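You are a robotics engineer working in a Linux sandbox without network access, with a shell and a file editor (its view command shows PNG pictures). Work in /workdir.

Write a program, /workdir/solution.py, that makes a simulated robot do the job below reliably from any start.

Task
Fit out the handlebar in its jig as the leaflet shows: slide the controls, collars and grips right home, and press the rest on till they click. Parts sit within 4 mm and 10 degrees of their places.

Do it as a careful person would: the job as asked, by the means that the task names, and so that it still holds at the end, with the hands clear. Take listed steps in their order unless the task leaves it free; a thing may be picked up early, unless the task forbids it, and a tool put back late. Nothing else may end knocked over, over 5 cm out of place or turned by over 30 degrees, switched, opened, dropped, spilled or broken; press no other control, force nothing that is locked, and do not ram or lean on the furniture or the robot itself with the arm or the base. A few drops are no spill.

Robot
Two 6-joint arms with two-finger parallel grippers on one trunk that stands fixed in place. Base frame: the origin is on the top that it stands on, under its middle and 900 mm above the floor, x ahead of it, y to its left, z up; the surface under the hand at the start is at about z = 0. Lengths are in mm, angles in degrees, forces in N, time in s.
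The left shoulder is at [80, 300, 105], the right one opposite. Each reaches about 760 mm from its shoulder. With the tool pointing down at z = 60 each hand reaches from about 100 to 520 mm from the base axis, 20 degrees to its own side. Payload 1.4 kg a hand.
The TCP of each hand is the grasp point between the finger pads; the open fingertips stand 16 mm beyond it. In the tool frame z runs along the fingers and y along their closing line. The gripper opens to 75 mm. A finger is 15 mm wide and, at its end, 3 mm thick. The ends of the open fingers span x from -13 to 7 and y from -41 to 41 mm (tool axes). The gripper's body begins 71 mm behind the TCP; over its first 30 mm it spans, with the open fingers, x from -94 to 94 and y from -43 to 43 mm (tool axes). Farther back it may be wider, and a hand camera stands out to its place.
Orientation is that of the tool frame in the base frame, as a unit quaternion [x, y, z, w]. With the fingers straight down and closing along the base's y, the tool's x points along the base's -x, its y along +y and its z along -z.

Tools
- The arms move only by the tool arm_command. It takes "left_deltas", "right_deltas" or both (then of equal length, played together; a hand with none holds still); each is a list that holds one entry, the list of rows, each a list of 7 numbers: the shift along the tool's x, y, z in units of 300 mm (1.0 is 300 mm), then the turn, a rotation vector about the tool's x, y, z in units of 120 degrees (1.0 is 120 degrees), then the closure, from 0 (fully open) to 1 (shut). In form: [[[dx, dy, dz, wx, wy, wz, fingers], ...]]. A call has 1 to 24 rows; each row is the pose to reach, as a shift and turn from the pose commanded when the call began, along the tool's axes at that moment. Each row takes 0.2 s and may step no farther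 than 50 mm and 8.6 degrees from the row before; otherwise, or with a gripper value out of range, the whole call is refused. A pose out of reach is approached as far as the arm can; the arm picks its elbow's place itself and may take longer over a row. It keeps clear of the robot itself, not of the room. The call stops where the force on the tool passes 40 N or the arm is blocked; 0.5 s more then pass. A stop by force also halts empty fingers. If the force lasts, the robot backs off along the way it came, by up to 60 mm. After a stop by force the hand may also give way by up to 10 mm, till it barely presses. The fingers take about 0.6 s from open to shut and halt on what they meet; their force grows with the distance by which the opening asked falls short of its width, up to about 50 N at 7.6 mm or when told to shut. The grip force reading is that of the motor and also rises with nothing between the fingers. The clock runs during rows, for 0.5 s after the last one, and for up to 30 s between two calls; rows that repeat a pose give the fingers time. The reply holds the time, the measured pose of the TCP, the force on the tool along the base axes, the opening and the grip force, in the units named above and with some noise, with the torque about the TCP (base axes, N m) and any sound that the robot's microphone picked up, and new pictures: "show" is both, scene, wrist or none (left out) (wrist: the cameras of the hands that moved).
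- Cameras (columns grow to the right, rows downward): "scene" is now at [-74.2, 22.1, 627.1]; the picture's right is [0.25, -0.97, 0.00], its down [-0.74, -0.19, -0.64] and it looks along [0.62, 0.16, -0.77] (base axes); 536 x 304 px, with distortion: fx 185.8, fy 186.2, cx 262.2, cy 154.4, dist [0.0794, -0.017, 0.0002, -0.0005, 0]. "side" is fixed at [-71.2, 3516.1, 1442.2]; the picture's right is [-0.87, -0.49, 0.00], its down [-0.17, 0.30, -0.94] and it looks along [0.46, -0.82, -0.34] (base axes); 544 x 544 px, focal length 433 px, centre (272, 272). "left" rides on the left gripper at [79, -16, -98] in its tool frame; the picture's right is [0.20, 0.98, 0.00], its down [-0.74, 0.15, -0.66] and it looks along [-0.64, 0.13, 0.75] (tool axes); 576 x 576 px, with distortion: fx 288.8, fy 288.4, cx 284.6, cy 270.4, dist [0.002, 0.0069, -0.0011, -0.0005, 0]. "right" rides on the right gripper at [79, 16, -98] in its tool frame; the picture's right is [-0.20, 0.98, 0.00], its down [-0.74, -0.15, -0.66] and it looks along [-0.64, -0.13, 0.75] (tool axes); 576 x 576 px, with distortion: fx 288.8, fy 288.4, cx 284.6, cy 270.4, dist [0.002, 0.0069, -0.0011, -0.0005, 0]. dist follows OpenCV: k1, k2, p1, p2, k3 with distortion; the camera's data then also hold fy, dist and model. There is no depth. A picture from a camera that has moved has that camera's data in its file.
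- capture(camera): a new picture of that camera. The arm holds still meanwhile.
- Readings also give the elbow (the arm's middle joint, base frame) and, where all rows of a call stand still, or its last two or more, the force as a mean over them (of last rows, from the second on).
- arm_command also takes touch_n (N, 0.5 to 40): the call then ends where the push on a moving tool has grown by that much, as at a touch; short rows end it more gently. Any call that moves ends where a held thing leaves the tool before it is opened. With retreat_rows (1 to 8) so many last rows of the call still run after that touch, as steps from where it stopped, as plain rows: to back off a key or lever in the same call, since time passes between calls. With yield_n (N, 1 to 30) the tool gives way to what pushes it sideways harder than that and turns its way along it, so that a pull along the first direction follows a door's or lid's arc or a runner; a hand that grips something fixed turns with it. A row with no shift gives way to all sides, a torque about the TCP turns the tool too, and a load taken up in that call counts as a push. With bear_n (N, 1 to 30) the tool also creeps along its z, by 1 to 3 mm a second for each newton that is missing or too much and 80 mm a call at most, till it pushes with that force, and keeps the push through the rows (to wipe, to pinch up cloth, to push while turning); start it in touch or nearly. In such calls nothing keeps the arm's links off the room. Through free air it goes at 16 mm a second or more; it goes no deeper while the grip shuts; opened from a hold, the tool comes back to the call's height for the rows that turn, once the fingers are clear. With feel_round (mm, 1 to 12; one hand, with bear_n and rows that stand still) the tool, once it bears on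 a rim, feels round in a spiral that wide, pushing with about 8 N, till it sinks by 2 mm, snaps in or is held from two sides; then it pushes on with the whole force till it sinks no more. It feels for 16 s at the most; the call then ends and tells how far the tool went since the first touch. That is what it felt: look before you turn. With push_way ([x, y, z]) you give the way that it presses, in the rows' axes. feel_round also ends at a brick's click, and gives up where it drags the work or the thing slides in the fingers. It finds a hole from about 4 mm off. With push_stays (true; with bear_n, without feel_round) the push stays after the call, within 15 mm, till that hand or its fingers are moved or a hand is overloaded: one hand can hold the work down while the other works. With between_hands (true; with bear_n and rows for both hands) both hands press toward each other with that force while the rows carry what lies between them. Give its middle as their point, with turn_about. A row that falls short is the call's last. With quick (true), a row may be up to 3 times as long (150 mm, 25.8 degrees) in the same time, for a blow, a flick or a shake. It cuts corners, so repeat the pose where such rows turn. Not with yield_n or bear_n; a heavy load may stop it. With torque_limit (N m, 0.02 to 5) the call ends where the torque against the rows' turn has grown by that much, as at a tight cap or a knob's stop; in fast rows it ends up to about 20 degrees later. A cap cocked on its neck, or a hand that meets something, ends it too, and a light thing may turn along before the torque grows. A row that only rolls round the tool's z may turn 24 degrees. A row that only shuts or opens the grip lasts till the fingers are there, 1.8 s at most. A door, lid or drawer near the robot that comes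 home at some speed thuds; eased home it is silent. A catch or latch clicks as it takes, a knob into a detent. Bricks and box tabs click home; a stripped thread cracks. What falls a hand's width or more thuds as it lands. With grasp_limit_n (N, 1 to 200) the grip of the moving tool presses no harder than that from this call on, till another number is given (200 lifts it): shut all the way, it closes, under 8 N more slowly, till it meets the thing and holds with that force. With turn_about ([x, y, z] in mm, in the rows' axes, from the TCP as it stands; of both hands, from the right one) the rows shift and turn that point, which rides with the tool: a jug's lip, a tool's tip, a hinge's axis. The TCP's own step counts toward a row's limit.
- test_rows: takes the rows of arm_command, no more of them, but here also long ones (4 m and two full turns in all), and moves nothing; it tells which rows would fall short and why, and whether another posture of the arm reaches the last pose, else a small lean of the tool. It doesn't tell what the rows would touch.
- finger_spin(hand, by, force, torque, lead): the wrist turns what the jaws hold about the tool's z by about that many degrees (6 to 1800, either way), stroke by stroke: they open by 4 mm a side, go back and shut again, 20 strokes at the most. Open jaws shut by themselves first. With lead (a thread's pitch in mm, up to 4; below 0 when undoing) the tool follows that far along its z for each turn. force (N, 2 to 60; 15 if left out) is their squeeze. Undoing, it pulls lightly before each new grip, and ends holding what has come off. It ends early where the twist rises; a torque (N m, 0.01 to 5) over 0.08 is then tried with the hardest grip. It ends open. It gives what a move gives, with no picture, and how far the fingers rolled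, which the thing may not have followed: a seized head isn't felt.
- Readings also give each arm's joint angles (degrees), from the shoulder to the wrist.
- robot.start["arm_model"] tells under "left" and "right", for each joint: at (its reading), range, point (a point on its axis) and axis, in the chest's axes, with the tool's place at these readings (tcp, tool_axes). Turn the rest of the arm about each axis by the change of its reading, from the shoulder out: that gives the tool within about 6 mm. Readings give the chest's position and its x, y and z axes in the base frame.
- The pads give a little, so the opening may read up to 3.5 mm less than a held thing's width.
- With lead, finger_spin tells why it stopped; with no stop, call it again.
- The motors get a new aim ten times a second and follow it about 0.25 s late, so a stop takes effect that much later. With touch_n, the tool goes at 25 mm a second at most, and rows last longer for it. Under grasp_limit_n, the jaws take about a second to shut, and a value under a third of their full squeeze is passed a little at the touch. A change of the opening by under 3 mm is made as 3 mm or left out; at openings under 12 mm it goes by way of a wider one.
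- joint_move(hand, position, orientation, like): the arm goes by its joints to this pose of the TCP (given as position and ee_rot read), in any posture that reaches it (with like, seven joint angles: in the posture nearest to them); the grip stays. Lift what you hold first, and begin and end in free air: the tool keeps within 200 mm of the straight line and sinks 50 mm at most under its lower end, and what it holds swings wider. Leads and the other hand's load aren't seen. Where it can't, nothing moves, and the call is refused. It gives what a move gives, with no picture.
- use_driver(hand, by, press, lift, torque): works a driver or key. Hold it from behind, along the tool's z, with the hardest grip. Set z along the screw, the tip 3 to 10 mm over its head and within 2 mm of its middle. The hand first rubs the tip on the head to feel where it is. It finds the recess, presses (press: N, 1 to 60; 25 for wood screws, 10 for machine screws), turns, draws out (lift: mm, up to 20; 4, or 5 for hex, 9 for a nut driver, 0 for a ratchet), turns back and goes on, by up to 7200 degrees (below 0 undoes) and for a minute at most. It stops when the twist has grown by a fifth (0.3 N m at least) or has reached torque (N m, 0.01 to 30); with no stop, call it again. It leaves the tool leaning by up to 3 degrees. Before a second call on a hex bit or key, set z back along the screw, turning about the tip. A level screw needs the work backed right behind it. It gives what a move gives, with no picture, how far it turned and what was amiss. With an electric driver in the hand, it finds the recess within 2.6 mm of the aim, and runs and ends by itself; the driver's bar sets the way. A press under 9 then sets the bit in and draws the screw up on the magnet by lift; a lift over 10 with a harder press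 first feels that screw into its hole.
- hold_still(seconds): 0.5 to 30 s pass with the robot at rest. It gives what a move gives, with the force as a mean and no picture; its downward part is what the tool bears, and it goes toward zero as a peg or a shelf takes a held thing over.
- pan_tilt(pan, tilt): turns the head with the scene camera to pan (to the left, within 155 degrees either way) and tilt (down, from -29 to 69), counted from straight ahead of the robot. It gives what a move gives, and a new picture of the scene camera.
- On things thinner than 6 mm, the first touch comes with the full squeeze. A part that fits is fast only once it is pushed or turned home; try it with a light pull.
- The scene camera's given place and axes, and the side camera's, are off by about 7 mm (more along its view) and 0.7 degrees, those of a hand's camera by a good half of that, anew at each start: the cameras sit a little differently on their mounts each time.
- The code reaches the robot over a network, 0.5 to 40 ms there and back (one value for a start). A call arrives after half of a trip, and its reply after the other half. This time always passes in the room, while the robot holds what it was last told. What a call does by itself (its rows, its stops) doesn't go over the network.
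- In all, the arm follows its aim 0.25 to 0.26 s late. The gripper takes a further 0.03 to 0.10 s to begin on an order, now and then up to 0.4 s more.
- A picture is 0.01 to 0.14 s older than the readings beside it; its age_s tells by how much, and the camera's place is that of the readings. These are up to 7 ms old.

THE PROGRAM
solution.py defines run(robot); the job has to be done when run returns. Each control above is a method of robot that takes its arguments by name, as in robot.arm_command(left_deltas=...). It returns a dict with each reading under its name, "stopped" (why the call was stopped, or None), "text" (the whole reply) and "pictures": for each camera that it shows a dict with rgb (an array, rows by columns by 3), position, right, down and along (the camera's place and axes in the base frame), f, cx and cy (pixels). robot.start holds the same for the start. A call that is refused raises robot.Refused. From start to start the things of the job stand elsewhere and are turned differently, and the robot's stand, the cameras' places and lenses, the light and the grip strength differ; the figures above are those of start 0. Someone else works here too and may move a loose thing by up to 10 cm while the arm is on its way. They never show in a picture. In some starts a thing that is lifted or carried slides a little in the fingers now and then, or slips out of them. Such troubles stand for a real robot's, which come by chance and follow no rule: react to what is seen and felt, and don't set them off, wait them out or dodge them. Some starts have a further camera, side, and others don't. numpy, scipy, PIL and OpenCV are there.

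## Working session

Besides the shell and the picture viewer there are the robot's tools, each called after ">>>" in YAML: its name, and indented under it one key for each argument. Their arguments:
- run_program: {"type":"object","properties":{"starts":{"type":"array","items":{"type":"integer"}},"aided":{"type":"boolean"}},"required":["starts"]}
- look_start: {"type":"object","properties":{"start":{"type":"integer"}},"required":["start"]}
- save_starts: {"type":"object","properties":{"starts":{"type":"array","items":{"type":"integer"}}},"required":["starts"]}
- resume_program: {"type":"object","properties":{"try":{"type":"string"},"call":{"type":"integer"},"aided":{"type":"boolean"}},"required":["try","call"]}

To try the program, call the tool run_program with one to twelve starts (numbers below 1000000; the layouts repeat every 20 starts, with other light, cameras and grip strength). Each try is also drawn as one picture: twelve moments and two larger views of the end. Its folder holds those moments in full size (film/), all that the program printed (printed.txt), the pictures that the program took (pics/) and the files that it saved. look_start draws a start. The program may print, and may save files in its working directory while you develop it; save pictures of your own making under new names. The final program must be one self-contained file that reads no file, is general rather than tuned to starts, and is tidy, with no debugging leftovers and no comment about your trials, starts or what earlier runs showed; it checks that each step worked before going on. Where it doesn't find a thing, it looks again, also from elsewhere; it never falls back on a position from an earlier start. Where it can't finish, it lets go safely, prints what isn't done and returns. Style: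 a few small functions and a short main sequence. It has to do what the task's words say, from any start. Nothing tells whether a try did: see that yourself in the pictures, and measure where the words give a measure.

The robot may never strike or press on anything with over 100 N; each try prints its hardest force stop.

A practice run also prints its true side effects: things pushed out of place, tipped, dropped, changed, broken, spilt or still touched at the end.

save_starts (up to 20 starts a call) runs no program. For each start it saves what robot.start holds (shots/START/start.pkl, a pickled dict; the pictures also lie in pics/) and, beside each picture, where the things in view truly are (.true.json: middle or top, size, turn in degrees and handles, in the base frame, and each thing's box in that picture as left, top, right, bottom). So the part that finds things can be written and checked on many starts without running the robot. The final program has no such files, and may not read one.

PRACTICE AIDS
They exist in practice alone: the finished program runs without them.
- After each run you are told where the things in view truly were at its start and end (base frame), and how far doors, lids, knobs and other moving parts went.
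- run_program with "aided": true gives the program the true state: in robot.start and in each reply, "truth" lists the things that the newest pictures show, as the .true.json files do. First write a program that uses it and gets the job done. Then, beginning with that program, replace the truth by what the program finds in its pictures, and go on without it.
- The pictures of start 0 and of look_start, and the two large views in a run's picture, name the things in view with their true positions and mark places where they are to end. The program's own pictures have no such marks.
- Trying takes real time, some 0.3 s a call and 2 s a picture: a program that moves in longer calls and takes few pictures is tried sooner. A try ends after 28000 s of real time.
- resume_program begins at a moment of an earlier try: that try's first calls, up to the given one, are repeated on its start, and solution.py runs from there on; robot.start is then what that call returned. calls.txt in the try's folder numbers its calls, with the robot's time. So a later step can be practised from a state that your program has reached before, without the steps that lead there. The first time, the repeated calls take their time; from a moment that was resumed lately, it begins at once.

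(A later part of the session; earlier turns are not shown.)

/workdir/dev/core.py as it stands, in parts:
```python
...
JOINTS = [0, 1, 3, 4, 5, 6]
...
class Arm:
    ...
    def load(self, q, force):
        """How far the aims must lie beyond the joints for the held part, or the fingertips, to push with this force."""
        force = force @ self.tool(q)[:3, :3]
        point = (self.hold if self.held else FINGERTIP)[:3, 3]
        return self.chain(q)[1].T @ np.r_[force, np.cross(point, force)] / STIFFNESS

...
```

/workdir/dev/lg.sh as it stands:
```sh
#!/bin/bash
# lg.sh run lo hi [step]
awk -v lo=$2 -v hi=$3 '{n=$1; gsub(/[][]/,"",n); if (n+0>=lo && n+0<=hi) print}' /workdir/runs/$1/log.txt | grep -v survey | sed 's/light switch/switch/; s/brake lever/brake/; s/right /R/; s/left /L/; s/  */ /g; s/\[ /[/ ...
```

```bash
cd /workdir && W=150 dev/lg.sh 010_start1 440 520; grep -c . runs/010_start1/log.txt; grep -E "push on|NOT HOME|SETBACK" runs/010_start1/log.txt | tr '\n' ' '
```

```text
[440] Rend cap jq 0.72 q 0.71 rel [-11. -111.2 -34.3 0.6 0.2 -0.6] tcp [-0.1 6.5 10.9] f [-0.2 0.5 -1.5] op 30.8 d [0. 1.2 -0.7] 114 t 90
[442] Rend cap jq 0.60 q 0.70 rel [0.8 -23.9 -1.9 -0. -0.3 0.1] tcp [-0.2 6.7 10.9] f [-1.6 -0.8 -1.1] op 30.8 d [0.2 0.9 -0.1] 179 t 90
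[444] Rend cap jq 0.65 q 0.73 rel [-0.5 -12.5 -0.3 0.7 -0.2 -0. ] tcp [-0.3 6. 10.6] f [-1.7 -1.9 -0.4] op 30.8 d [0.5 1.5 -0.7] -175 t 90
[447] Rend cap jq 0.68 q 0.73 rel [1.8 -7.6 0.7 -1.8 -1.3 0. ] tcp [-0.5 6.1 10.7] f [1. -3.6 0.2] op 30.8 d [1.2 1.5 0.3] -91 t 88
[449] Lend cap jq 0.79 q 0.85 rel [-8.5 74.4 -65.3 0.2 -0. -0.2] tcp [1.6 4.2 44.9] f [-0.2 0.1 1.5] op 42.2 d [-1.5 1.6 -0.7] 180 t 90
[451] Lend cap jq 1.00 q 0.84 rel [-8.6 74.3 -64.7 0.2 -0. -0. ] tcp [1.2 3.4 26.9] f [-0.2 0.9 1. ] op 42.2 d [-1.4 1.7 -1.3] 179 t 90
[453] Lend cap jq 0.00 q 0.81 rel [-9.4 75.4 -64.7 0.1 -0. 0. ] tcp [1. 1.6 10.7] f [-1.3 0.7 0.9] op 42.2 d [-0.6 0.6 -1.3] 180 t 90
[455] Lend cap jq 0.00 q 0.80 rel [-9.5 75.6 -64.3 0.1 -0. 0.4] tcp [-1.2 1.5 12.1] f [0.1 -1.2 -2.2] op 42.2 d [-0.5 0.4 -1.7] 180 t 90
[457] Lend cap jq 0.00 q 0.79 rel [-8.7 75.8 -64.3 -0.1 -0. 0.2] tcp [1.1 2.4 12.9] f [1. -1. -1.7] op 42.2 d [-1.3 0.3 -1.7] 180 t 90
[460] Lend cap jq 0.00 q 0.78 rel [-9.8 76.6 -64.3 0.2 0.1 0.5] tcp [0.1 2.4 12.9] f [0.5 -0.5 1.3] op 30.8 d [-0.2 0.4 -1.7] 172 t 90
[462] Lend cap jq 0.76 q 0.82 rel [-11.1 75.3 -35.5 -0.3 0.6 -0.7] tcp [-0.1 3.2 13.5] f [0.1 -1.2 -1.7] op 30.8 d [-0.9 1.8 -1.5] 127 t 90
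[464] Lend cap jq 0.62 q 0.86 rel [-0.6 29.1 -0.9 0.4 0.7 0.8] tcp [-0.1 3. 13.3] f [-0.1 1.2 -2.8] op 30.8 d [-0.4 0.9 -0.1] -161 t 90
[466] Lend cap jq 0.50 q 0.85 rel [1.9 11.7 0.2 -0.2 -0.6 0.5] tcp [0. 2.8 13.2] f [2.4 1.7 2.2] op 30.8 d [0.1 1.4 -0.2] 180 t 90
[468] Lend cap jq 0.48 q 0.82 rel [-2.4 12.2 -0.3 -0.1 0.6 -0.1] tcp [0.1 2.5 12.9] f [-2.1 1.1 -2.1] op 30.8 d [0.4 -0.2 0.3] -174 t 90
[470] Lend cap jq 0.56 q 0.82 rel [2. 10.8 0.6 -0.2 -0.6 -0.3] tcp [0.2 2.5 12.9] f [-1.3 1.3 -1.7] op 30.8 d [0. 0.2 -0.6] -180 t 90
[472] Lend cap jq 0.28 q 0.82 rel [-0.9 11.8 0.6 -0.4 -0.1 0. ] tcp [0.2 2.2 12.6] f [-1.1 0.3 -2. ] op 30.8 d [0.9 0.3 -0.6] -177 t 90
[474] Lend cap jq 0.69 q 0.80 rel [3.7 10.5 0.2 0.2 -0.8 -0.3] tcp [0.3 2.3 12.8] f [-1.6 1.3 -1.6] op 30.8 d [-1.7 0.5 -0.2] -163 t 90
[477] Lend cap jq 0.68 q 0.88 rel [4.1 7.1 0.7 1.6 -0.8 -0.6] tcp [0.1 2.5 13. ] f [-0.1 4.2 -0.1] op 30.8 d [-1.1 0.9 0.3] -134 t 88
[477] squeeze 6
[479] Lend cap jq 0.35 q 0.84 rel [3.7 5.3 1.8 1.4 -1. -0.5] tcp [0. 2.8 13.2] f [3.9 9. 1.5] op 30.8 d [-1.7 2.7 0.2] -140 t 88
[480] Rend cap jq 0.73 q 0.70 rel [-0.1 -1.2 -0.2 -0.3 -0.3 -0.4] tcp [-0.4 6. 10.7] f [-0.6 -9.1 0.9] op 30.8 d [1.1 1.1 0.2] -140 t 89
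[480] squeeze 10
[482] Lend cap jq 0.52 q 0.86 rel [2.5 4.9 0.8 1.3 -0.8 -0.3] tcp [0.1 2.7 13.1] f [1.8 13.2 2.1] op 30.8 d [-1.5 3.1 1.2] -136 t 88
[483] Rend cap jq 0.76 q 0.73 rel [0.5 -1.2 -0.1 -0.4 -0.6 -0.1] tcp [-0.5 5.9 10.7] f [-1.3 -9.1 -1.1] op 30.8 d [1.5 1.2 0.1] -134 t 89
[483] squeeze 14
[485] TEXT heard: snap
[485] Lend cap jq 0.42 q 0.86 rel [1. -2.6 0.9 0.1 -0.6 -0.3] tcp [0.2 2.5 12.6] f [-1.8 13.7 -1. ] op 30.8 d [-2. 2.6 0.1] -134 t 89
[486] Rend cap jq 0.72 q 0.71 rel [-1.1 -1.3 -0.2 -0.1 0.3 0.1] tcp [-0.5 5.6 10.5] f [-1.2 -12.9 -3. ] op 30.8 d [1.1 1.3 0.2] -145 t 89
[486] squeeze 18
[488] Lend cap jq 0.63 q 0.84 rel [0.7 -2.6 -0.1 -0.7 -0.6 -0.8] tcp [0.2 2.4 12.7] f [-0.4 13.7 -2.1] op 30.8 d [-1.7 2.6 1.1] -167 t 90
[489] Rend cap jq 0.69 q 0.76 rel [-1.6 -1.1 0.3 0.1 0.9 -0.2] tcp [-0.5 5.5 10.5] f [-1. -18.8 -2.2] op 30.8 d [1.6 1.1 -0.3] -149 t 89
[489] squeeze 22
[491] Lend cap jq 0.33 q 0.81 rel [1.7 -3.4 0.1 -1. -0.6 -0.3] tcp [0.2 2.3 12.7] f [-1.3 20. -4. ] op 30.8 d [-2.7 3.4 0.9] -167 t 90
[492] Rend cap jq 0.73 q 0.76 rel [-2.8 -1.1 0. 0.2 1.2 -0.4] tcp [-0.5 5.4 10.5] f [3.8 -21.6 -0.3] op 30.8 d [2.8 1.1 -0. ] -150 t 89
[492] squeeze 26
[493] TEXT heard: snap
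[494] Lend cap jq 0.37 q 0.86 rel [1.9 -4. 0.2 -1.4 -0.9 -0.5] tcp [0.4 1.8 12.3] f [-1. 23.9 -3.8] op 30.8 d [-1.9 4. 0.8] -168 t 90
[495] Rend cap jq 0.65 q 0.70 rel [-2.9 0.2 -0.5 0.8 1.1 -0.4] tcp [-0.4 5.4 10.7] f [4. -25.8 -0.3] op 30.8 d [1.9 0.8 0.5] -172 t 90
[495] squeeze 30
[496] TEXT stops so far: 1 | stopped in row 6 (Lhand): the arm was blocked (hand on something outside); the commanded pose is now the measured one
[497] TEXT stops so far: 1
[497] Lend cap jq 0.64 q 0.83 rel [0.8 0.5 1. -0.4 -0.7 -0.6] tcp [0.4 1.8 12.3] f [-0.1 3.4 -1.5] op 30.8 d [-0.8 -0.5 0. ] -163 t 90
[498] TEXT stops so far: 1
[498] Rend cap jq 0.66 q 0.71 rel [-2.4 -1.3 -0.1 0.9 1.3 -0.9] tcp [-0.4 5.2 10.7] f [1. -0.5 -0.6] op 30.8 d [1.4 2.2 0.1] 180 t 90
[499] TEXT stops so far: 1
[500] TEXT stops so far: 1
[500] Lend cap jq 0.60 q 0.84 rel [-1. 0.3 0.6 -0. -0.2 -0.1] tcp [0.3 1.9 12.6] f [-0.5 3.4 -1.9] op 30.8 d [0. -0.3 0.4] -151 t 90
[501] TEXT stops so far: 1
[501] Rend cap jq 0.79 q 0.72 rel [-0.7 -0.6 -0.3 0.6 0.3 0.1] tcp [-0.5 5.2 10.9] f [-2.4 -3.9 -2.9] op 30.8 d [1.7 1.6 -0.7] 175 t 90
[502] TEXT stops so far: 1
[503] TEXT stops so far: 1
[504] TEXT stops so far: 1
[505] TEXT stops so far: 1
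[505] Rend cap jq 0.68 q 0.81 rel [-0.7 -0.3 -0.4 0.6 0.2 0.3] tcp [-0. 4.8 11.7] f [0.3 0. -0.2] op 40.7 d [1.7 1.3 -0.6] 173 t 90
[506] TEXT stops so far: 1
[507] TEXT stops so far: 1
[507] Rend cap jq 0.68 q 0.77 rel [0.3 0.1 -0.5 1.4 0.3 0.2] tcp [1.9 9.3 55.7] f [-0.6 0.7 -1.1] op 40.7 d [0.7 0.9 -0.5] 171 t 90
[508] TEXT stops so far: 1
[509] TEXT stops so far: 1
[510] TEXT stops so far: 1
[511] TEXT stops so far: 1
[511] Lend cap jq 0.71 q 0.85 rel [-1. -0.1 0.2 -0.6 -0.1 -0.2] tcp [-0.1 0.3 13.3] f [-0.5 0. -0.1] op 40.7 d [-1. 0.1 -0.2] 179 t 90
[512] TEXT stops so far: 1
[513] TEXT stops so far: 1
[513] Lend cap jq 0.66 q 0.88 rel [-0.9 0.2 0.7 -0.6 -0.1 0.2] tcp [-0.6 -1.5 56.8] f [-2.1 -1.4 -2.8] op 40.7 d [-1.1 -0.1 -0.7] 179 t 90
[514] TEXT stops so far: 1
[514] cpu 41.252608873
310
[53] push on [0 0 0] [103] push on [0 0 0] [151] push on [0 0 0] [204] push on [0 0 0] [252] push on [0 0 0] [277] NOT HOME [300] push on [0 0 0] [341] push on [0 0 0] [354] push on [0 0 0] [406] push on [0 0 0] 
```

```bash
cd /workdir && cat runs/010_start0/log.txt | head -16 | cut -c1-200; ls runs/010_start0/film; cat > dev/t13.py <<'EOF'
import pickle,sys
exec(open('/workdir/dev/core.py').read()); np.set_printoptions(precision=1,suppress=True,linewidth=220)
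run,side,lo,hi=sys.argv[1],sys.argv[2],int(sys.argv[3]),int(sys.argv[4])
rec=pickle.load(open(f'/workdir/runs/{run}/rec.pkl','rb'))['rec']
for i,(n,k,r) in enumerate(rec):
    if lo<=i+1<=hi and side+'_deltas' in k:
        nxt=rec[min(i+1,len(rec)-1)][2]['aims'][side]; q=np.array(r[side+'_joint angles'])[JOINTS]
        print(i+1,len(k[side+'_deltas'][0]),r['time'],'pos',np.array(r[side+'_position']),'q',q,'aim-q',np.degrees(nxt[0])-q,'sag',np.degrees(nxt[1]),'f',np.array(r[side+'_force']))
EOF
python dev/t13.py 010_start0 right 20 32; python dev/t13.py 010_start1 left 484 497; python dev/t13.py 010_start1 right 490 497
```

```text
[0] mount [ 86.6 -15.2 -98.8 -34.2 -28.   74.6]
[0] mount [ 75.4  15.  -95.9 -29.5 -36.2  96.7]
[0] start 0
[2] survey left 10 0.78 [-1.   0.3  3.5  2.3  1.6  4.2] foot [ 4.9 13.5  1.1] [-0.1  0.1 -3.4  0.5  0.6  0.4  0.5 -0.8 -0.4]
[4] survey left 9 0.77 [-6.6  2.6  0.7 -1.6 -0.5 -0.2] foot [5.5 5.3 1.9] [-0.4 -0.4 -1.6  0.2  0.9  0.4  0.7 -0.6 -2.2]
[6] survey left 14 0.71 [-4.1  2.4  2.7 -0.7 -0.1  0.1] foot [5.9 2.3 1.6] [-0.3 -0.7 -0.6  0.1  0.9  0.5  0.7 -0.8 -3.1]
[8] survey left 23 0.81 [-0.3  1.5  0.9 -0.7  0.2  0.4] foot [6.3 1.9 0.9] [-0.4 -0.9 -0.6  0.2  1.   0.4  0.8 -0.6 -3.2]
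[10] survey left 6 0.81 [-1.3 -1.1 -0.7 -0.6  0.1  0.3] foot [5.5 0.8 0.6] [-0.1 -0.7 -0.1  0.3  0.5  0.3  0.9 -0.7 -3.4]
[12] survey left 12 0.74 [ 1.1 -1.2  0.1  0.3  0.2  0.1] foot [5.4 0.3 0.5] [-0.1 -0.8 -0.1  0.2  0.5  0.3  1.  -0.7 -3.5]
[14] survey right 10 0.91 [-5.   3.2 -8.7  0.4 -2.   0. ] foot [-1.1  4.5  3.7] [-0.1 -0.1 -0.  -0.  -0.6 -0.8 -0.4  0.3 -0.1]
[16] survey right 9 0.82 [ 6.6  6.2  1.7 -1.6 -1.  -0.2] foot [-10.7  -0.1  -2.1] [-0.1 -0.1  0.7  0.1 -0.3 -1.3 -1.8 -0.2  0.4]
[18] survey right 12 0.79 [ 0.9  1.6  1.7  0.2 -0.1 -0.3] foot [-12.3  -1.9  -3.1] [-0.1 -0.2  0.8  0.1  0.5 -1.7 -1.9 -0.2  0.4]
[20] survey right 19 0.78 [-1.9 -0.1  0.8  0.3 -0.3 -0.3] foot [-13.2  -1.5  -3.6] [-0.1 -0.3  0.7  0.1  0.6 -1.9 -2.1 -0.1  0.3]
[22] survey right 3 0.71 [ 0.3  0.1 -0.6  0.5  0.1 -0.3] foot [-14.7  -0.9  -3.2] [-0.3 -0.2  0.3  0.1  0.4 -1.9 -2.2 -0.3 -0.1]
[24] survey right 10 0.64 [ 0.6  0.2 -0.1 -0.   0.1 -0. ] foot [-15.   -0.7  -3.2] [-0.3 -0.2  0.3  0.1  0.4 -1.9 -2.2 -0.2 -0.1]
[27] light switch jq 0.66 q 0.65 rel [134.9  94.9 -56.4   0.1   0.    0. ] tcp [-28.3 -96.1  57.4] f [ -5.  -16.5  10. ] op 52.4 true-est [1.3 2.1 1.1] yaw -90.0 tilt 0
00_0s.png
01_5s.png
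02_12s.png
03_20s.png
04_26s.png
05_33s.png
06_33s.png
07_40s.png
08_46s.png
09_53s.png
10_58s.png
11_61s.png
20 2 33.5 pos [225.7 -61.8 188.9] q [ 53.8  -4.2  94.1  69.6  83.9 -14.3] aim-q [-0.4 -0.9  0.5 -0.8 -1.1 -0.9] sag [-0.1 -0.1 -0.5  0.1 -0.1 -0.1] f [0.4 2.5 2.1]
21 9 36.0 pos [ 222.  -244.4  166.1] q [  4.3 -24.  114.   84.9  61.2 -72.6] aim-q [-0.1  1.   0.2  0.8 -1.1 -0.8] sag [ 0.   0.3 -0.6  0.  -0.2 -0. ] f [-0.2  0.9  1. ]
22 2 36.9 pos [ 222.  -244.4  166. ] q [  4.3 -24.  114.   84.9  61.2 -72.6] aim-q [-0.1  1.   0.2  0.8 -1.1 -0.8] sag [ 0.   0.3 -0.6  0.  -0.2 -0. ] f [0.4 0.8 1. ]
23 13 40.1 pos [ 231.3 -345.8  163.8] q [-18.3 -22.9 113.   78.1  77.7 -36.1] aim-q [-0.3  0.4 -1.3 -0.7  0.7  0.8] sag [-0.   0.  -0.5  0.1 -0.1 -0. ] f [-1.   1.  -1.6]
24 2 41.0 pos [ 231.4 -345.9  163.8] q [-18.3 -22.9 113.   78.1  77.7 -36. ] aim-q [-0.3  0.4 -1.3 -0.7  0.7  0.7] sag [-0.   0.  -0.5  0.1 -0.1 -0. ] f [-0.2  1.3 -1.7]
25 16 45.0 pos [358.9  -4.9  97.4] q [ 42.9  40.   56.2  80.3  76.4 -37.5] aim-q [  2.5   3.7  -2.  -12.7  -4.5  -0.2] sag [-0.   0.  -0.5  0.1 -0.1 -0. ] f [ -4.4 -16.5   7.3]
26 4 46.3 pos [360.9  -0.7  99.3] q [ 43.6  51.1  36.8  94.6  76.9 -41.2] aim-q [  2.9   3.7  -1.3 -18.7  -6.2   0.6] sag [  2.5   2.9  -0.4 -19.4  -5.2   1.3] f [ -4.9 -16.9   8.5]
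27 2 47.2 pos [361.   -0.7  99.3] q [ 43.6  51.1  36.8  94.6  76.9 -41.4] aim-q [  2.9   3.7  -1.3 -18.7  -6.2   0.8] sag [  2.5   2.9  -0.4 -19.4  -5.2   1.3] f [ -5.  -16.5  10. ]
28 16 51.2 pos [360.3   0.8  98.7] q [ 43.7  48.1  42.1  90.7  76.8 -41.1] aim-q [  3.5   4.8  -2.  -24.1  -7.4   2.4] sag [  2.5   2.9  -0.4 -19.4  -5.2   1.3] f [ -7.6 -23.9  10.7]
29 16 53.3 pos [361.2  -5.6  98.1] q [ 43.5  47.6  43.1  90.9  77.9 -41.7] aim-q [0. 0. 0. 0. 0. 0.] sag [  2.5   2.9  -0.4 -19.4  -5.2   1.3] f [4.8 3.2 4.2]
30 3 54.6 pos [366.9  -8.   98. ] q [ 43.1  47.3  43.6  90.   78.8 -41.8] aim-q [ 0.4  0.3 -0.5  0.9 -0.9  0.1] sag [  2.5   2.9  -0.4 -19.4  -5.2   1.3] f [6.1 1.7 4.2]
31 16 58.4 pos [366.8  -1.9  97.9] q [ 43.4  47.5  43.2  89.2  78.1 -41.2] aim-q [  2.4  -0.    3.4 -22.6  -4.4   1.7] sag [  2.5   2.9  -0.4 -19.4  -5.2   1.3] f [  1.5 -12.9  11.3]
32 10 61.4 pos [368.9  -6.4  99.9] q [ 43.4  45.5  46.2  87.3  79.6 -41.6] aim-q [  2.4   2.    0.4 -20.7  -5.9   2.1] sag [  2.5   2.9  -0.4 -19.4  -5.2   1.3] f [1.5 1.7 1.9]
484 7 897.5 pos [252.5 282.  108.7] q [ 10.1 -20.1 123.7  72.1  80.7 -80. ] aim-q [  2.5   0.4  -0.9  -2.5 -16.7   1.1] sag [ 0.2 -0.4  0.   0.  -0.1 -0.4] f [-0.9 15.  -0.4]
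485 2 898.5 pos [250.8 275.1 108. ] q [ 10.3 -20.  123.6  72.2  78.6 -79.9] aim-q [  2.3   0.3  -0.8  -2.6 -14.6   1. ] sag [ 0.2 -0.4  0.   0.  -0.1 -0.4] f [-1.8 13.7 -1. ]
487 8 901.8 pos [251.2 274.6 107.9] q [ 10.1 -20.  123.7  72.1  78.2 -80.4] aim-q [  1.7   0.4  -0.5  -3.  -19.4  -1.4] sag [ 0.2 -0.4  0.   0.  -0.1 -0.4] f [ 0.1 13.1 -2.3]
488 2 902.7 pos [251.3 274.7 107.9] q [ 10.  -20.  123.7  72.1  78.2 -80.4] aim-q [  1.8   0.4  -0.5  -3.  -19.4  -1.4] sag [ 0.2 -0.4  0.   0.  -0.1 -0.4] f [-0.4 13.7 -2.1]
490 8 906.0 pos [251.8 273.9 107.9] q [ 10.1 -19.9 123.6  71.9  78.1 -80.2] aim-q [  2.7   0.5  -1.9  -4.1 -21.4   0.9] sag [ 0.2 -0.4  0.   0.  -0.1 -0.4] f [-1.2 20.1 -3.5]
491 2 907.0 pos [251.9 274.  108. ] q [ 10.1 -19.9 123.6  71.9  78.1 -80.2] aim-q [  2.7   0.5  -1.9  -4.1 -21.4   0.9] sag [ 0.2 -0.4  0.   0.  -0.1 -0.4] f [-1.3 20.  -4. ]
493 7 910.1 pos [252.6 273.1 108. ] q [ 10.2 -19.8 123.6  71.8  77.9 -80.2] aim-q [  3.3   0.3  -2.   -5.2 -25.2   0.7] sag [ 0.2 -0.4  0.   0.  -0.1 -0.4] f [-1.3 23.4 -5. ]
494 2 911.0 pos [252.7 273.1 108.1] q [ 10.2 -19.8 123.6  71.8  77.9 -80.2] aim-q [  3.3   0.3  -2.   -5.2 -25.2   0.7] sag [ 0.2 -0.4  0.   0.  -0.1 -0.4] f [-1.  23.9 -3.8]
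496 9 913.8 pos [251.5 277.1 108. ] q [  9.9 -19.6 123.4  72.5  78.8 -80.5] aim-q [0. 0. 0. 0. 0. 0.] sag [ 0.2 -0.4  0.   0.  -0.1 -0.4] f [0.5 3.4 0.7]
497 2 914.7 pos [251.4 277.8 108.1] q [  9.9 -19.6 123.4  72.5  79.  -80.5] aim-q [ 0.   0.   0.   0.  -0.2  0. ] sag [ 0.2 -0.4  0.   0.  -0.1 -0.4] f [-0.1  3.4 -1.5]
490 8 906.0 pos [ 250.8 -140.   105.2] q [ 28.5 -12.  120.6  59.8  60.  -62.1] aim-q [  3.8  -1.   -1.5 -14.4 -18.4   0.6] sag [ 0.1  0.  -0.6  0.4 -0.1 -0.2] f [  4.1 -22.4   0.5]
492 2 908.0 pos [ 250.5 -140.   105.1] q [ 28.5 -12.  120.6  59.8  60.  -62.1] aim-q [  3.8  -1.   -1.5 -14.4 -18.4   0.6] sag [ 0.1  0.  -0.6  0.4 -0.1 -0.2] f [  3.8 -21.6  -0.3]
493 7 910.1 pos [ 250.6 -138.4  105.4] q [ 28.8 -12.  120.6  59.6  59.8 -62.3] aim-q [  4.3  -1.1  -1.9 -16.7 -21.6  -0.9] sag [ 0.1  0.  -0.6  0.4 -0.1 -0.2] f [  4.3 -25.5  -0.5]
495 2 912.0 pos [ 250.4 -138.4  105.3] q [ 28.8 -12.  120.7  59.6  59.8 -62.3] aim-q [  4.3  -1.1  -2.  -16.7 -21.6  -0.9] sag [ 0.1  0.  -0.6  0.4 -0.1 -0.2] f [  4.  -25.8  -0.3]
496 9 913.8 pos [ 251.7 -142.1  103.5] q [ 28.6 -12.  120.8  59.7  60.9 -62.2] aim-q [ 0. -0.  0.  0.  0.  0.] sag [ 0.1  0.  -0.6  0.4 -0.1 -0.2] f [ 0.6 -1.1  0. ]
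```

View /workdir/runs/010_start0/film.png

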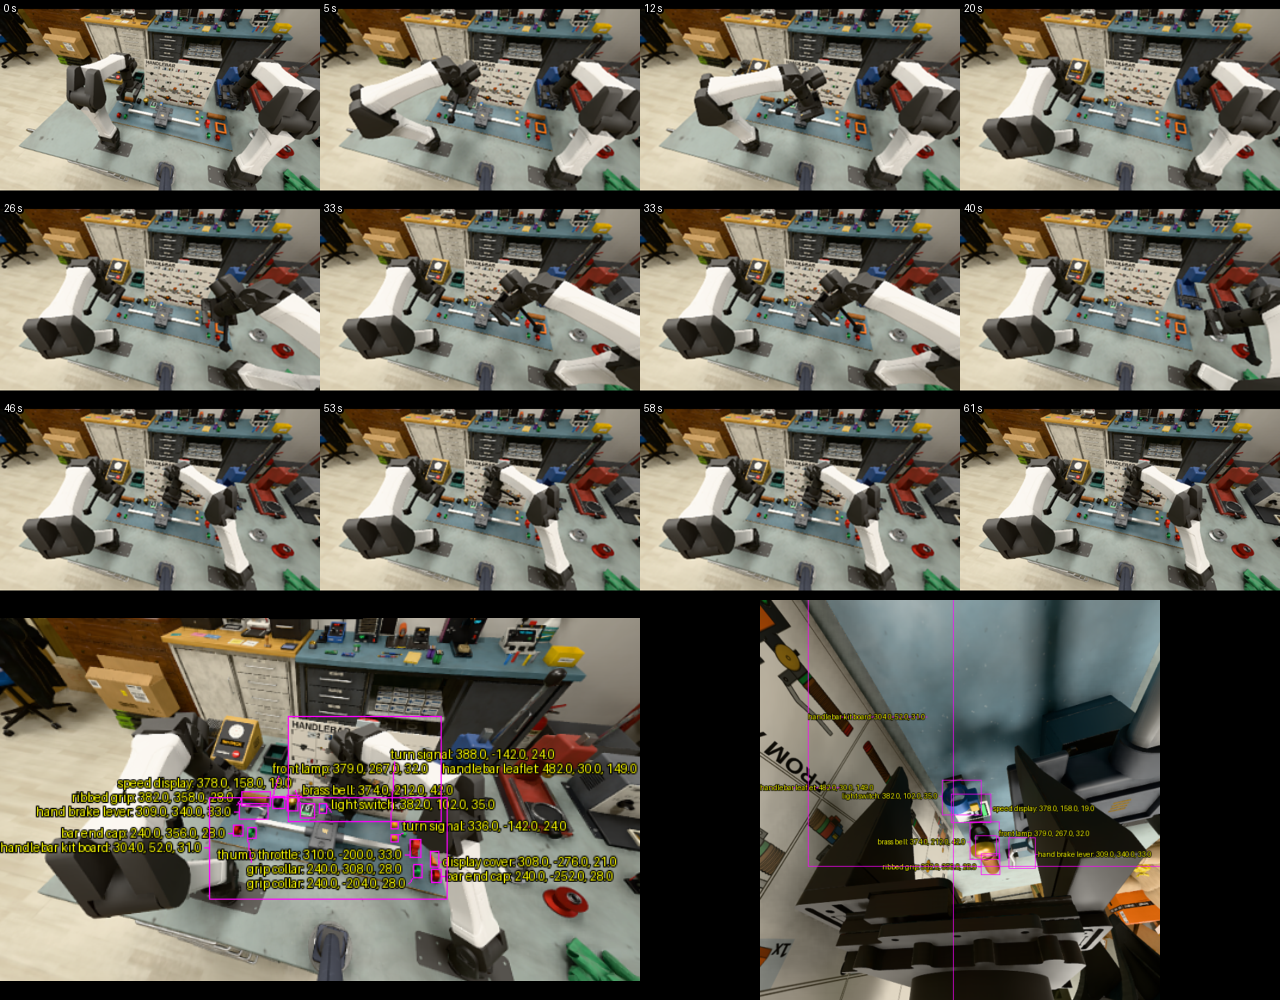

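```bash
cd /workdir
sed -i 's/grep -v survey/grep -v -E "survey|TEXT stops so far: [0-9]+$"/' dev/lg.sh; W=150 dev/lg.sh 010_start3 25 215
```

```text
[27] display jq 0.80 q 0.67 rel [120.9 86.9 -94.2 0.1 0. 0.4] tcp [3.4 10.2 51.9] f [0. 0.3 1.2] op 62.0 d [1.1 1.1 0.3] -90 t 0
[29] display jq 0.76 q 0.61 rel [121.4 84.7 -94.7 0.4 -0.1 0.5] tcp [1.5 9.8 38.2] f [0.2 -0.1 1.4] op 62.0 d [0.6 3.3 0.8] -90 t 0
[31] display jq 0.68 q 0.46 rel [121.4 84.7 -94.7 0.4 -0.1 0.5] tcp [-1.6 7.1 22.4] f [0. 1.2 0.3] op 62.0 d [0.6 3.3 0.8] -90 t 0
[33] display jq 0.74 q 0.49 rel [121.4 84.7 -94.7 0.4 -0.1 0.5] tcp [1.3 7.6 23.9] f [-2.2 0.8 -0.2] op 62.0 d [0.6 3.3 0.8] -90 t 0
[35] display jq 0.73 q 0.51 rel [122.7 83.3 -94.4 0.3 0.1 0.5] tcp [0.8 7.2 22.9] f [1.1 0.1 1.3] op 62.0 d [-0.7 4.7 0.5] -90 t 0
[37] display jq 0.71 q 0.57 rel [123.3 82.6 -94. -1.1 0.2 -0.3] tcp [0. 7.7 22.8] f [1.5 1.2 2.5] op 49.0 d [-0.4 5.3 0.2] -90 t 0
[39] display jq 0.72 q 0.66 rel [118.9 82.8 -74.3 1. 1.8 -0.1] tcp [0. 8.6 23. ] f [0. 1.1 -1.4] op 49.0 d [0.9 5.4 1.5] -90 t 2
[42] display jq 0.64 q 0.61 rel [-1.1 3.2 25.7 0.8 -0.7 0.2] tcp [0.1 7.3 22.4] f [2.5 -1. 1.9] op 49.0 d [0.2 0.9 -0.5] -90 t 1
[44] display jq 0.61 q 0.60 rel [-0.5 0.3 10.7 -0.4 -0.5 -1.3] tcp [0.1 6.7 22.2] f [-0.5 -0.1 2.1] op 49.0 d [0.6 0.7 -0.6] -91 t 2
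[44] set down [0 0 0]
[46] display jq 0.63 q 0.60 rel [-1.8 1.5 6. 0.5 0.7 1. ] tcp [0.1 6.5 22. ] f [-0.2 0.7 9.3] op 49.0 d [0.8 0.5 -0.9] -89 t 1
[46] shake
[49] display jq 0.63 q 0.57 rel [-2.1 1.1 6.2 -0.2 0.4 0.3] tcp [0.1 6.7 22.1] f [-0.4 1.5 4.5] op 49.0 d [0. 0.8 -0.1] -90 t 1
[51] display jq 0.62 q 0.58 rel [-0.8 0.6 8.5 -0.8 0.1 -0.8] tcp [0.1 6.3 22.3] f [-3.2 2.2 -3. ] op 49.0 d [0.8 0.3 -0.4] -90 t 1
[53] display jq 0.61 q 0.62 rel [1.4 0.9 8.5 0.2 -0. 1.1] tcp [0.1 6.5 22.3] f [-1.1 1.8 -1.5] op 49.0 d [0.6 0.1 -0.4] -89 t 1
[55] display jq 0.65 q 0.61 rel [1.4 0.9 8.7 0.1 -0.4 0.1] tcp [0.1 6.6 22.4] f [-2. 1.5 -2.8] op 49.0 d [0.7 0.1 -0.6] -90 t 1
[57] display jq 0.60 q 0.58 rel [-0.4 0.1 9.3 0.4 -0. 0.1] tcp [0.1 6.6 22.3] f [-2. 2.1 -2.9] op 49.0 d [0.4 -0.1 -0.2] -89 t 1
[57] set down [0 0 0]
[59] display jq 0.61 q 0.59 rel [-3.3 3.1 5.9 1. 0.5 -0.2] tcp [0.1 6.4 22. ] f [2. 0.5 6.7] op 49.0 d [0.2 0. -0.8] -90 t 0
[59] shake
[62] display jq 0.64 q 0.62 rel [-3.2 2.8 6.2 0.2 0.3 0.1] tcp [0.1 6.5 22.1] f [-2. 1.2 4.6] op 49.0 d [0.2 0.2 -1.1] -89 t 1
[62] press 8
[64] display jq 0.60 q 0.63 rel [-3.3 2.7 5.9 0.4 0.3 -0. ] tcp [0.1 6.5 22. ] f [0.1 1. 15.7] op 49.0 d [0.2 0.3 -0.8] -89 t 1
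[64] press 14
[66] display jq 0.64 q 0.67 rel [-3.1 2.5 5.5 0.6 0.6 -0.1] tcp [0.1 6.6 22. ] f [0.3 1.4 20.2] op 49.0 d [0.1 0.6 -0.4] -89 t 1
[66] press 20
[68] display jq 0.64 q 0.62 rel [-3.2 2.5 5.5 0.8 0.7 -0.1] tcp [0. 6.8 21.9] f [1.8 -0.2 28.1] op 49.0 d [0.1 0.6 -0.4] -89 t 0
[68] press 27
[70] display jq 0.61 q 0.64 rel [-3.5 2.6 5.6 0.6 0.9 -0.3] tcp [0.1 6.7 21.7] f [2.2 0.2 33. ] op 49.0 d [0.4 0.5 -0.4] -89 t 0
[73] display jq 0.35 q 0.66 rel [2.1 -1.1 14.5 -0.7 -0.9 0.3] tcp [0.1 6.9 21.7] f [-0.9 0.9 -1.4] op 49.0 d [-4. 4. -9.4] -89 t 1
[75] display jq 0.65 q 0.66 rel [-2.4 3.3 6.2 0.9 0.3 -0.2] tcp [0.1 6.8 21.7] f [-1.7 1.1 6.6] op 49.0 d [0.3 -0.1 -1.1] -90 t 1
[77] display jq 0.63 q 0.63 rel [-1.3 1.9 6.6 0.5 -0.1 -0.2] tcp [0.1 7.1 21.8] f [-1.1 0. -1.3] op 49.0 d [0.3 0.1 -0.5] -90 t 1
[79] display jq 0.64 q 0.60 rel [-1.1 2.3 7.1 0.5 -0.1 -0.2] tcp [0.1 6.8 21.7] f [-2. 0.8 -1.5] op 49.0 d [0.1 -0.2 -0.9] -90 t 1
[81] display jq 0.64 q 0.64 rel [-0.6 1.2 6.1 0.3 0.4 0.1] tcp [0. 7.2 21.8] f [-2.5 0.5 -2.2] op 49.0 d [0.5 0.8 0. ] -89 t 1
[81] set down [0 1 0]
[83] display jq 0.65 q 0.69 rel [-0.4 -0.1 1.6 -2.8 -0.4 -0.3] tcp [0.2 6.1 22.6] f [0.1 -2.3 3.5] op 49.0 d [0.5 -0.2 0.5] -90 t 2
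[83] shake
[86] display jq 0.60 q 0.59 rel [-0.2 -0.9 2.1 1.4 1.4 -0.1] tcp [0. 7.3 21.8] f [0. -0.4 4.1] op 49.0 d [0.1 1.1 -0.9] -90 t 1
[86] press 8
[88] display jq 0.62 q 0.68 rel [-0. -0.8 1.3 -2.1 -0.2 -0.3] tcp [0.2 6.1 22.6] f [1. 0. 13.4] op 49.0 d [0. 0.5 0.8] -90 t 1
[88] press 14
[90] display jq 0.59 q 0.60 rel [-0.2 -0.8 1.8 1.6 1.2 0.2] tcp [0.1 7.2 21.8] f [0.2 2.5 14.5] op 49.0 d [0.1 0. -0.6] -90 t 1
[90] press 20
[92] display jq 0.63 q 0.69 rel [0. -0.7 1.1 -2.1 0.1 0.2] tcp [0.1 6. 22.5] f [2.3 -0.7 22.2] op 49.0 d [-0. 0.5 0. ] -90 t 1
[92] press 27
[94] display jq 0.60 q 0.67 rel [0. -0.6 1.1 -0.4 0.5 0.5] tcp [0.1 6.2 22.6] f [1.5 2.6 26.5] op 49.0 d [-0.1 0.5 0. ] -89 t 1
[97] display jq 0.61 q 0.59 rel [-0.2 -1.6 2.4 2.5 1.6 -0.1] tcp [-0.1 8.2 21.9] f [-2.2 2.1 0.4] op 49.0 d [0.1 0.9 -0.2] -90 t 2
[99] display jq 0.60 q 0.58 rel [-0.5 -0.7 2.1 1.3 -0.5 -0.5] tcp [0.1 7.7 22.1] f [1.9 -1.2 3.1] op 49.0 d [0.5 0.8 0. ] -91 t 1
[99] set down [0 -1 0]
[101] display jq 0.63 q 0.72 rel [-0.6 -0.4 1.4 -2.3 0.2 -0.3] tcp [0.2 6.3 22.6] f [3.6 -1.8 5.5] op 49.0 d [0.6 0.1 -0.3] -90 t 0
[101] shake
[104] display jq 0.63 q 0.68 rel [-0.8 -0.4 2.1 -1. 0.5 -0.1] tcp [0.1 6. 22.4] f [-0.6 0.5 2.6] op 49.0 d [0.7 0.2 0.1] -89 t 2
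[104] press 8
[106] display jq 0.62 q 0.60 rel [-0.8 -0.4 1.9 2.3 1. 0.6] tcp [-0. 7. 21.7] f [-0.3 2.2 7. ] op 49.0 d [0.7 0.7 -0.8] -89 t 2
[106] press 14
[108] display jq 0.62 q 0.69 rel [-0.6 -0.4 1.4 -2. -0.5 0.6] tcp [0.2 6.1 22.6] f [2.1 0.1 16.3] op 49.0 d [-0.4 0.1 0.7] -89 t 2
[108] press 20
[110] display jq 0.63 q 0.69 rel [-0.6 -0.4 1.1 -0.8 0.5 0.4] tcp [0.2 6. 22.5] f [0.7 0.9 16.9] op 49.0 d [0.5 0.3 0. ] -89 t 1
[110] press 27
[112] display jq 0.63 q 0.68 rel [-0.6 -0.3 1.1 -0.4 0.5 0.4] tcp [0.1 6. 22.5] f [0.6 1.5 23. ] op 49.0 d [0.5 0.2 0. ] -89 t 1
[115] display jq 0.56 q 0.55 rel [-0.9 -0. 3.1 1.8 1.7 -0.4] tcp [-0.1 7.3 21.6] f [-1.1 0.9 -2.1] op 49.0 d [0.7 0.2 -1. ] -90 t 2
[117] display jq 0.62 q 0.64 rel [-1.3 1. 5.9 0.9 -0.1 -0.3] tcp [0.1 7.1 21.8] f [3. -2.7 1.8] op 49.0 d [0.3 0.2 -0.7] -90 t 1
[119] display jq 0.65 q 0.63 rel [0. 2. 6.4 0.8 0.1 -0.2] tcp [0.1 6.9 21.7] f [-0.5 -0.3 -2.2] op 49.0 d [-0.1 0.1 -1.3] -90 t 1
[121] display jq 0.60 q 0.62 rel [-1.1 1.6 7.1 0.4 0.6 -0. ] tcp [0.2 6.4 21.6] f [-0.6 -1.1 -1.6] op 49.0 d [0. -0.5 -1. ] -90 t 1
[123] display jq 0.62 q 0.62 rel [-1.1 1.5 7.4 0.6 0.6 0.3] tcp [0.2 6.4 21.6] f [-0.7 0.6 -1.4] op 49.0 d [0.1 -0.4 -1.3] -89 t 0
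[123] set down [1 0 0]
[125] display jq 0.59 q 0.66 rel [-1. 2.7 6.2 0.5 0.3 0.3] tcp [0.1 6.7 21.6] f [0.7 -0.7 6.9] op 49.0 d [-0.1 -0.6 -1.1] -89 t 1
[125] shake
[128] display jq 0.63 q 0.62 rel [-1. 2.1 6.2 0. -0. 0.4] tcp [0.1 7. 21.7] f [0.5 0.5 4.4] op 49.0 d [0. -0.1 -0.1] -90 t 1
[130] display jq 0.65 q 0.62 rel [-2.5 4.1 7.3 0.5 0.2 -0.1] tcp [0.1 6.7 21.6] f [-1.3 1.7 -2.9] op 49.0 d [0.5 -0.1 -0.2] -90 t 1
[132] display jq 0.62 q 0.62 rel [-0.6 0.8 8.8 -0.3 -0.4 0.4] tcp [0.2 7.1 21.9] f [-1.6 0.9 -2.2] op 49.0 d [-0.4 0.1 -0.7] -89 t 1
[134] display jq 0.61 q 0.64 rel [-1.3 0.8 8.1 0. -0.3 0.1] tcp [0.2 7.1 22. ] f [-1.6 1.8 -3.2] op 49.0 d [0.3 0.2 -0. ] -90 t 1
[136] display jq 0.62 q 0.60 rel [-2.1 0.4 8.4 0.1 0.3 -0.5] tcp [0.2 6.8 21.8] f [-2.6 0.7 -1.7] op 49.0 d [0.1 -0.4 -0.3] -91 t 1
[138] display jq 0.61 q 0.62 rel [-0.8 -0.7 7.1 0. 0.1 0.4] tcp [0.2 7.1 21.9] f [1.9 -0.5 1.6] op 49.0 d [-0.2 0.7 -0. ] -90 t 1
[138] set down [-1 0 0]
[140] display jq 0.64 q 0.69 rel [-0.6 0.1 1.7 -2.3 -0.2 -0.5] tcp [0.2 5.9 22.5] f [1. -0.6 4.7] op 49.0 d [0.6 -0.4 0.4] -90 t 1
[140] shake
[143] display jq 0.61 q 0.55 rel [-0.7 -0.2 2.5 1.9 0.9 0. ] tcp [0. 7.1 21.6] f [-0.8 -0.6 0.8] op 49.0 d [0.6 0.5 -0.4] -90 t 2
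[143] press 8
[145] display jq 0.63 q 0.59 rel [-0.7 -0.7 2. 0.5 0.1 -0.2] tcp [0.1 7.4 21.8] f [1.2 -0.5 9.7] op 49.0 d [-0.3 0.7 0.2] -90 t 1
[145] press 14
[147] display jq 0.60 q 0.69 rel [-0.7 -0.3 1.5 -2.3 -0.3 -0.1] tcp [0.2 6.1 22.5] f [2.2 -1.6 15.7] op 49.0 d [-0.3 -0. 0.7] -90 t 1
[147] press 20
[149] display jq 0.60 q 0.60 rel [-0.8 -0.4 1.7 1.6 1.1 0.1] tcp [0.1 7.2 21.7] f [0. 1.9 16.3] op 49.0 d [0.7 0.6 -0.5] -90 t 1
[149] press 27
[151] display jq 0.64 q 0.69 rel [-0.7 -0. 1.3 -2. -0.2 0.2] tcp [0.2 6.1 22.5] f [2.6 -1.4 27. ] op 49.0 d [-0.3 -0.2 -0.1] -90 t 1
[151] NO CLICK
[156] display jq 0.62 q 0.71 rel [-0.1 -0.5 1.6 -1.6 0.2 0.1] tcp [-0.5 6.6 22.8] f [-1. -0.5 0.4] op 58.9 d [0.1 0.3 -0.4] -90 t 0
[158] display jq 0.64 q 0.67 rel [-0.1 0.4 2.1 0.8 0.4 0.2] tcp [-2. 16.5 62.9] f [-0.8 -0.5 -1.4] op 58.9 d [0.1 -0.3 -1. ] -90 t 0
[161] cover jq 0.00 q 0.87 rel [52. -345.2 -94.3 -0.1 -0.2 0.4] tcp [-3.5 -3.2 53.7] f [-0.2 -0.1 1.2] op 66.0 d [0. -0.8 1. ] -90 t 0
[163] cover jq 0.00 q 0.80 rel [52.2 -344.4 -94.5 -0.1 -0.2 0.4] tcp [-5.1 -0.7 37. ] f [-1.3 -0.7 1. ] op 66.0 d [-0.2 -1.6 1.2] -90 t 0
[165] cover jq 0.00 q 0.80 rel [52. -345.6 -94.4 -0.3 -0.3 0.2] tcp [-4.5 0.1 23.3] f [0.6 -0.9 1.3] op 66.0 d [0.1 -0.5 1.1] -90 t 0
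[167] cover jq 0.00 q 0.80 rel [52. -345.5 -94.2 -0.4 -0.3 0.3] tcp [-4.5 -0. 23.2] f [-0.5 -1.4 5.5] op 53.3 d [0.1 -0.6 1. ] -90 t 0
[169] cover jq 0.00 q 0.86 rel [52. -346. -66.7 -0.8 -0.2 0.1] tcp [-4.8 -0.1 23.6] f [-0.8 -0.4 -2.9] op 53.3 d [-1. -0.1 0.5] -90 t 0
[173] cover jq 0.80 q 0.81 rel [1.5 1.5 13.2 -1.4 0.7 -0.6] tcp [-4.5 -0.2 23.3] f [1.7 5.5 2.2] op 53.3 d [-0.6 -0.7 -0.4] -90 t 1
[175] cover jq 0.78 q 0.82 rel [0. -1.1 7.1 -0.3 0.4 0.5] tcp [-4.3 -0.1 23.2] f [1.2 5.1 2.3] op 53.3 d [-0.1 0. -0.4] -89 t 0
[177] cover jq 0.79 q 0.80 rel [0.2 -0.5 7.1 -0.1 0.2 -0.3] tcp [-4.3 -0.1 23.2] f [1.4 2.6 -0.3] op 53.3 d [-0.2 -0.6 -0.3] -90 t 0
[177] set down [0 0 0]
[179] cover jq 0.78 q 0.83 rel [-0. -0.7 5.5 0.6 -0.1 0.3] tcp [-4.3 -0.1 23.2] f [1.4 4.1 4.1] op 53.3 d [0. -0.2 -0.8] -89 t 1
[179] shake
[182] cover jq 0.78 q 0.82 rel [-3.6 -1.7 5.7 0.4 0.2 0.4] tcp [-4.2 -0.1 23.1] f [0. -0.8 -1.5] op 53.3 d [0.6 -0.3 0.1] -89 t 0
[184] cover jq 0.77 q 0.82 rel [-1.3 0.4 17.6 0.8 -0.6 -0.3] tcp [-4.4 -0.1 23.3] f [-1.4 -2.8 -2.8] op 53.3 d [-0.6 -0.3 0.2] -90 t 2
[186] cover jq 0.78 q 0.82 rel [-2.4 -0.5 10.2 0.3 -0.1 0.5] tcp [-4.3 -0.1 23.2] f [-2.4 -1.2 0.9] op 53.3 d [0.4 -0.5 -0.5] -89 t 1
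[188] cover jq 0.74 q 0.83 rel [-0.6 2.4 10.8 0.7 -0.1 0.1] tcp [-4.3 -0.2 23.2] f [-2.4 -4.4 -2. ] op 53.3 d [0.6 -0.3 -0.1] -90 t 1
[190] cover jq 0.73 q 0.83 rel [-0. 0.2 9.6 -0.2 -0.1 -0.2] tcp [-4.3 -0.1 23.2] f [-0.4 0.5 0.8] op 53.3 d [0. -0.2 -0.8] -90 t 1
[190] set down [0 0 0]
[192] cover jq 0.78 q 0.81 rel [-1. -2.3 5.7 -0.1 0.3 0.1] tcp [-4.3 -0.1 23.1] f [0.3 1.9 8.6] op 53.3 d [-0. 0.3 0. ] -89 t 0
[192] shake
[195] cover jq 0.77 q 0.82 rel [-0.7 -1.7 5.4 0.3 0.3 -0.2] tcp [-4.3 -0.1 23.1] f [-0.9 -2.3 3.4] op 53.3 d [0.6 -0.3 -0.7] -90 t 0
[195] press 8
[197] cover jq 0.75 q 0.83 rel [-0.7 -1.6 5.3 0.6 0.4 -0.1] tcp [-4.2 -0.1 23.1] f [-1.1 0.3 14.2] op 53.3 d [0.7 0.7 -0.6] -90 t 1
[197] press 14
[199] cover jq 0.71 q 0.82 rel [-0.8 -1.4 5.4 0.7 0.4 -0.3] tcp [-4.2 -0.1 23.1] f [-1.1 -2.5 17.6] op 53.3 d [0.8 0.5 -0.6] -90 t 1
[199] press 20
[201] cover jq 0.76 q 0.83 rel [-0.7 -1.6 5.2 0.8 0.4 -0.2] tcp [-4.2 -0.1 23.1] f [-1. -1.7 24.7] op 53.3 d [0.7 0.7 -0.5] -90 t 1
[201] press 27
[203] cover jq 0.73 q 0.83 rel [-0.7 -1.4 5.5 0.3 0.6 -0.2] tcp [-4.3 -0.1 23.1] f [-1.1 -6.4 25.8] op 53.3 d [0.6 0.5 -0.7] -90 t 0
[206] cover jq 0.39 q 0.79 rel [2.7 -1.5 14.7 0.5 -0.5 -0.5] tcp [-4.4 -0.1 23.2] f [-1.4 -6.2 0.2] op 53.3 d [-2.6 0.6 -9. ] -89 t 1
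[208] cover jq 0.69 q 0.84 rel [-0.1 -1.2 5.8 -0.7 0.5 0.2] tcp [-4.3 -0.1 23.1] f [0.4 -4.2 4.1] op 53.3 d [0. 1.1 -0.1] -89 t 1
[210] cover jq 0.73 q 0.84 rel [-0.1 -1. 5.9 -0.8 0.3 0.3] tcp [-4.4 -0.1 23.1] f [0.6 0.8 6.9] op 53.3 d [0.1 0.9 -0.1] -89 t 1
[212] cover jq 0.74 q 0.83 rel [-0.1 -1.1 5.7 -0.7 0.4 0.2] tcp [-4.4 -0.1 23.1] f [2.3 0.3 7.7] op 53.3 d [0.1 1. 0. ] -89 t 1
[214] cover jq 0.77 q 0.85 rel [0.3 4.6 6.1 0.2 -0.3 0.2] tcp [-4.4 -0.2 23.2] f [0.3 -3. -1.1] op 53.3 d [0.7 -0.6 -0.4] -90 t 1
[214] set down [0 1 0]
```

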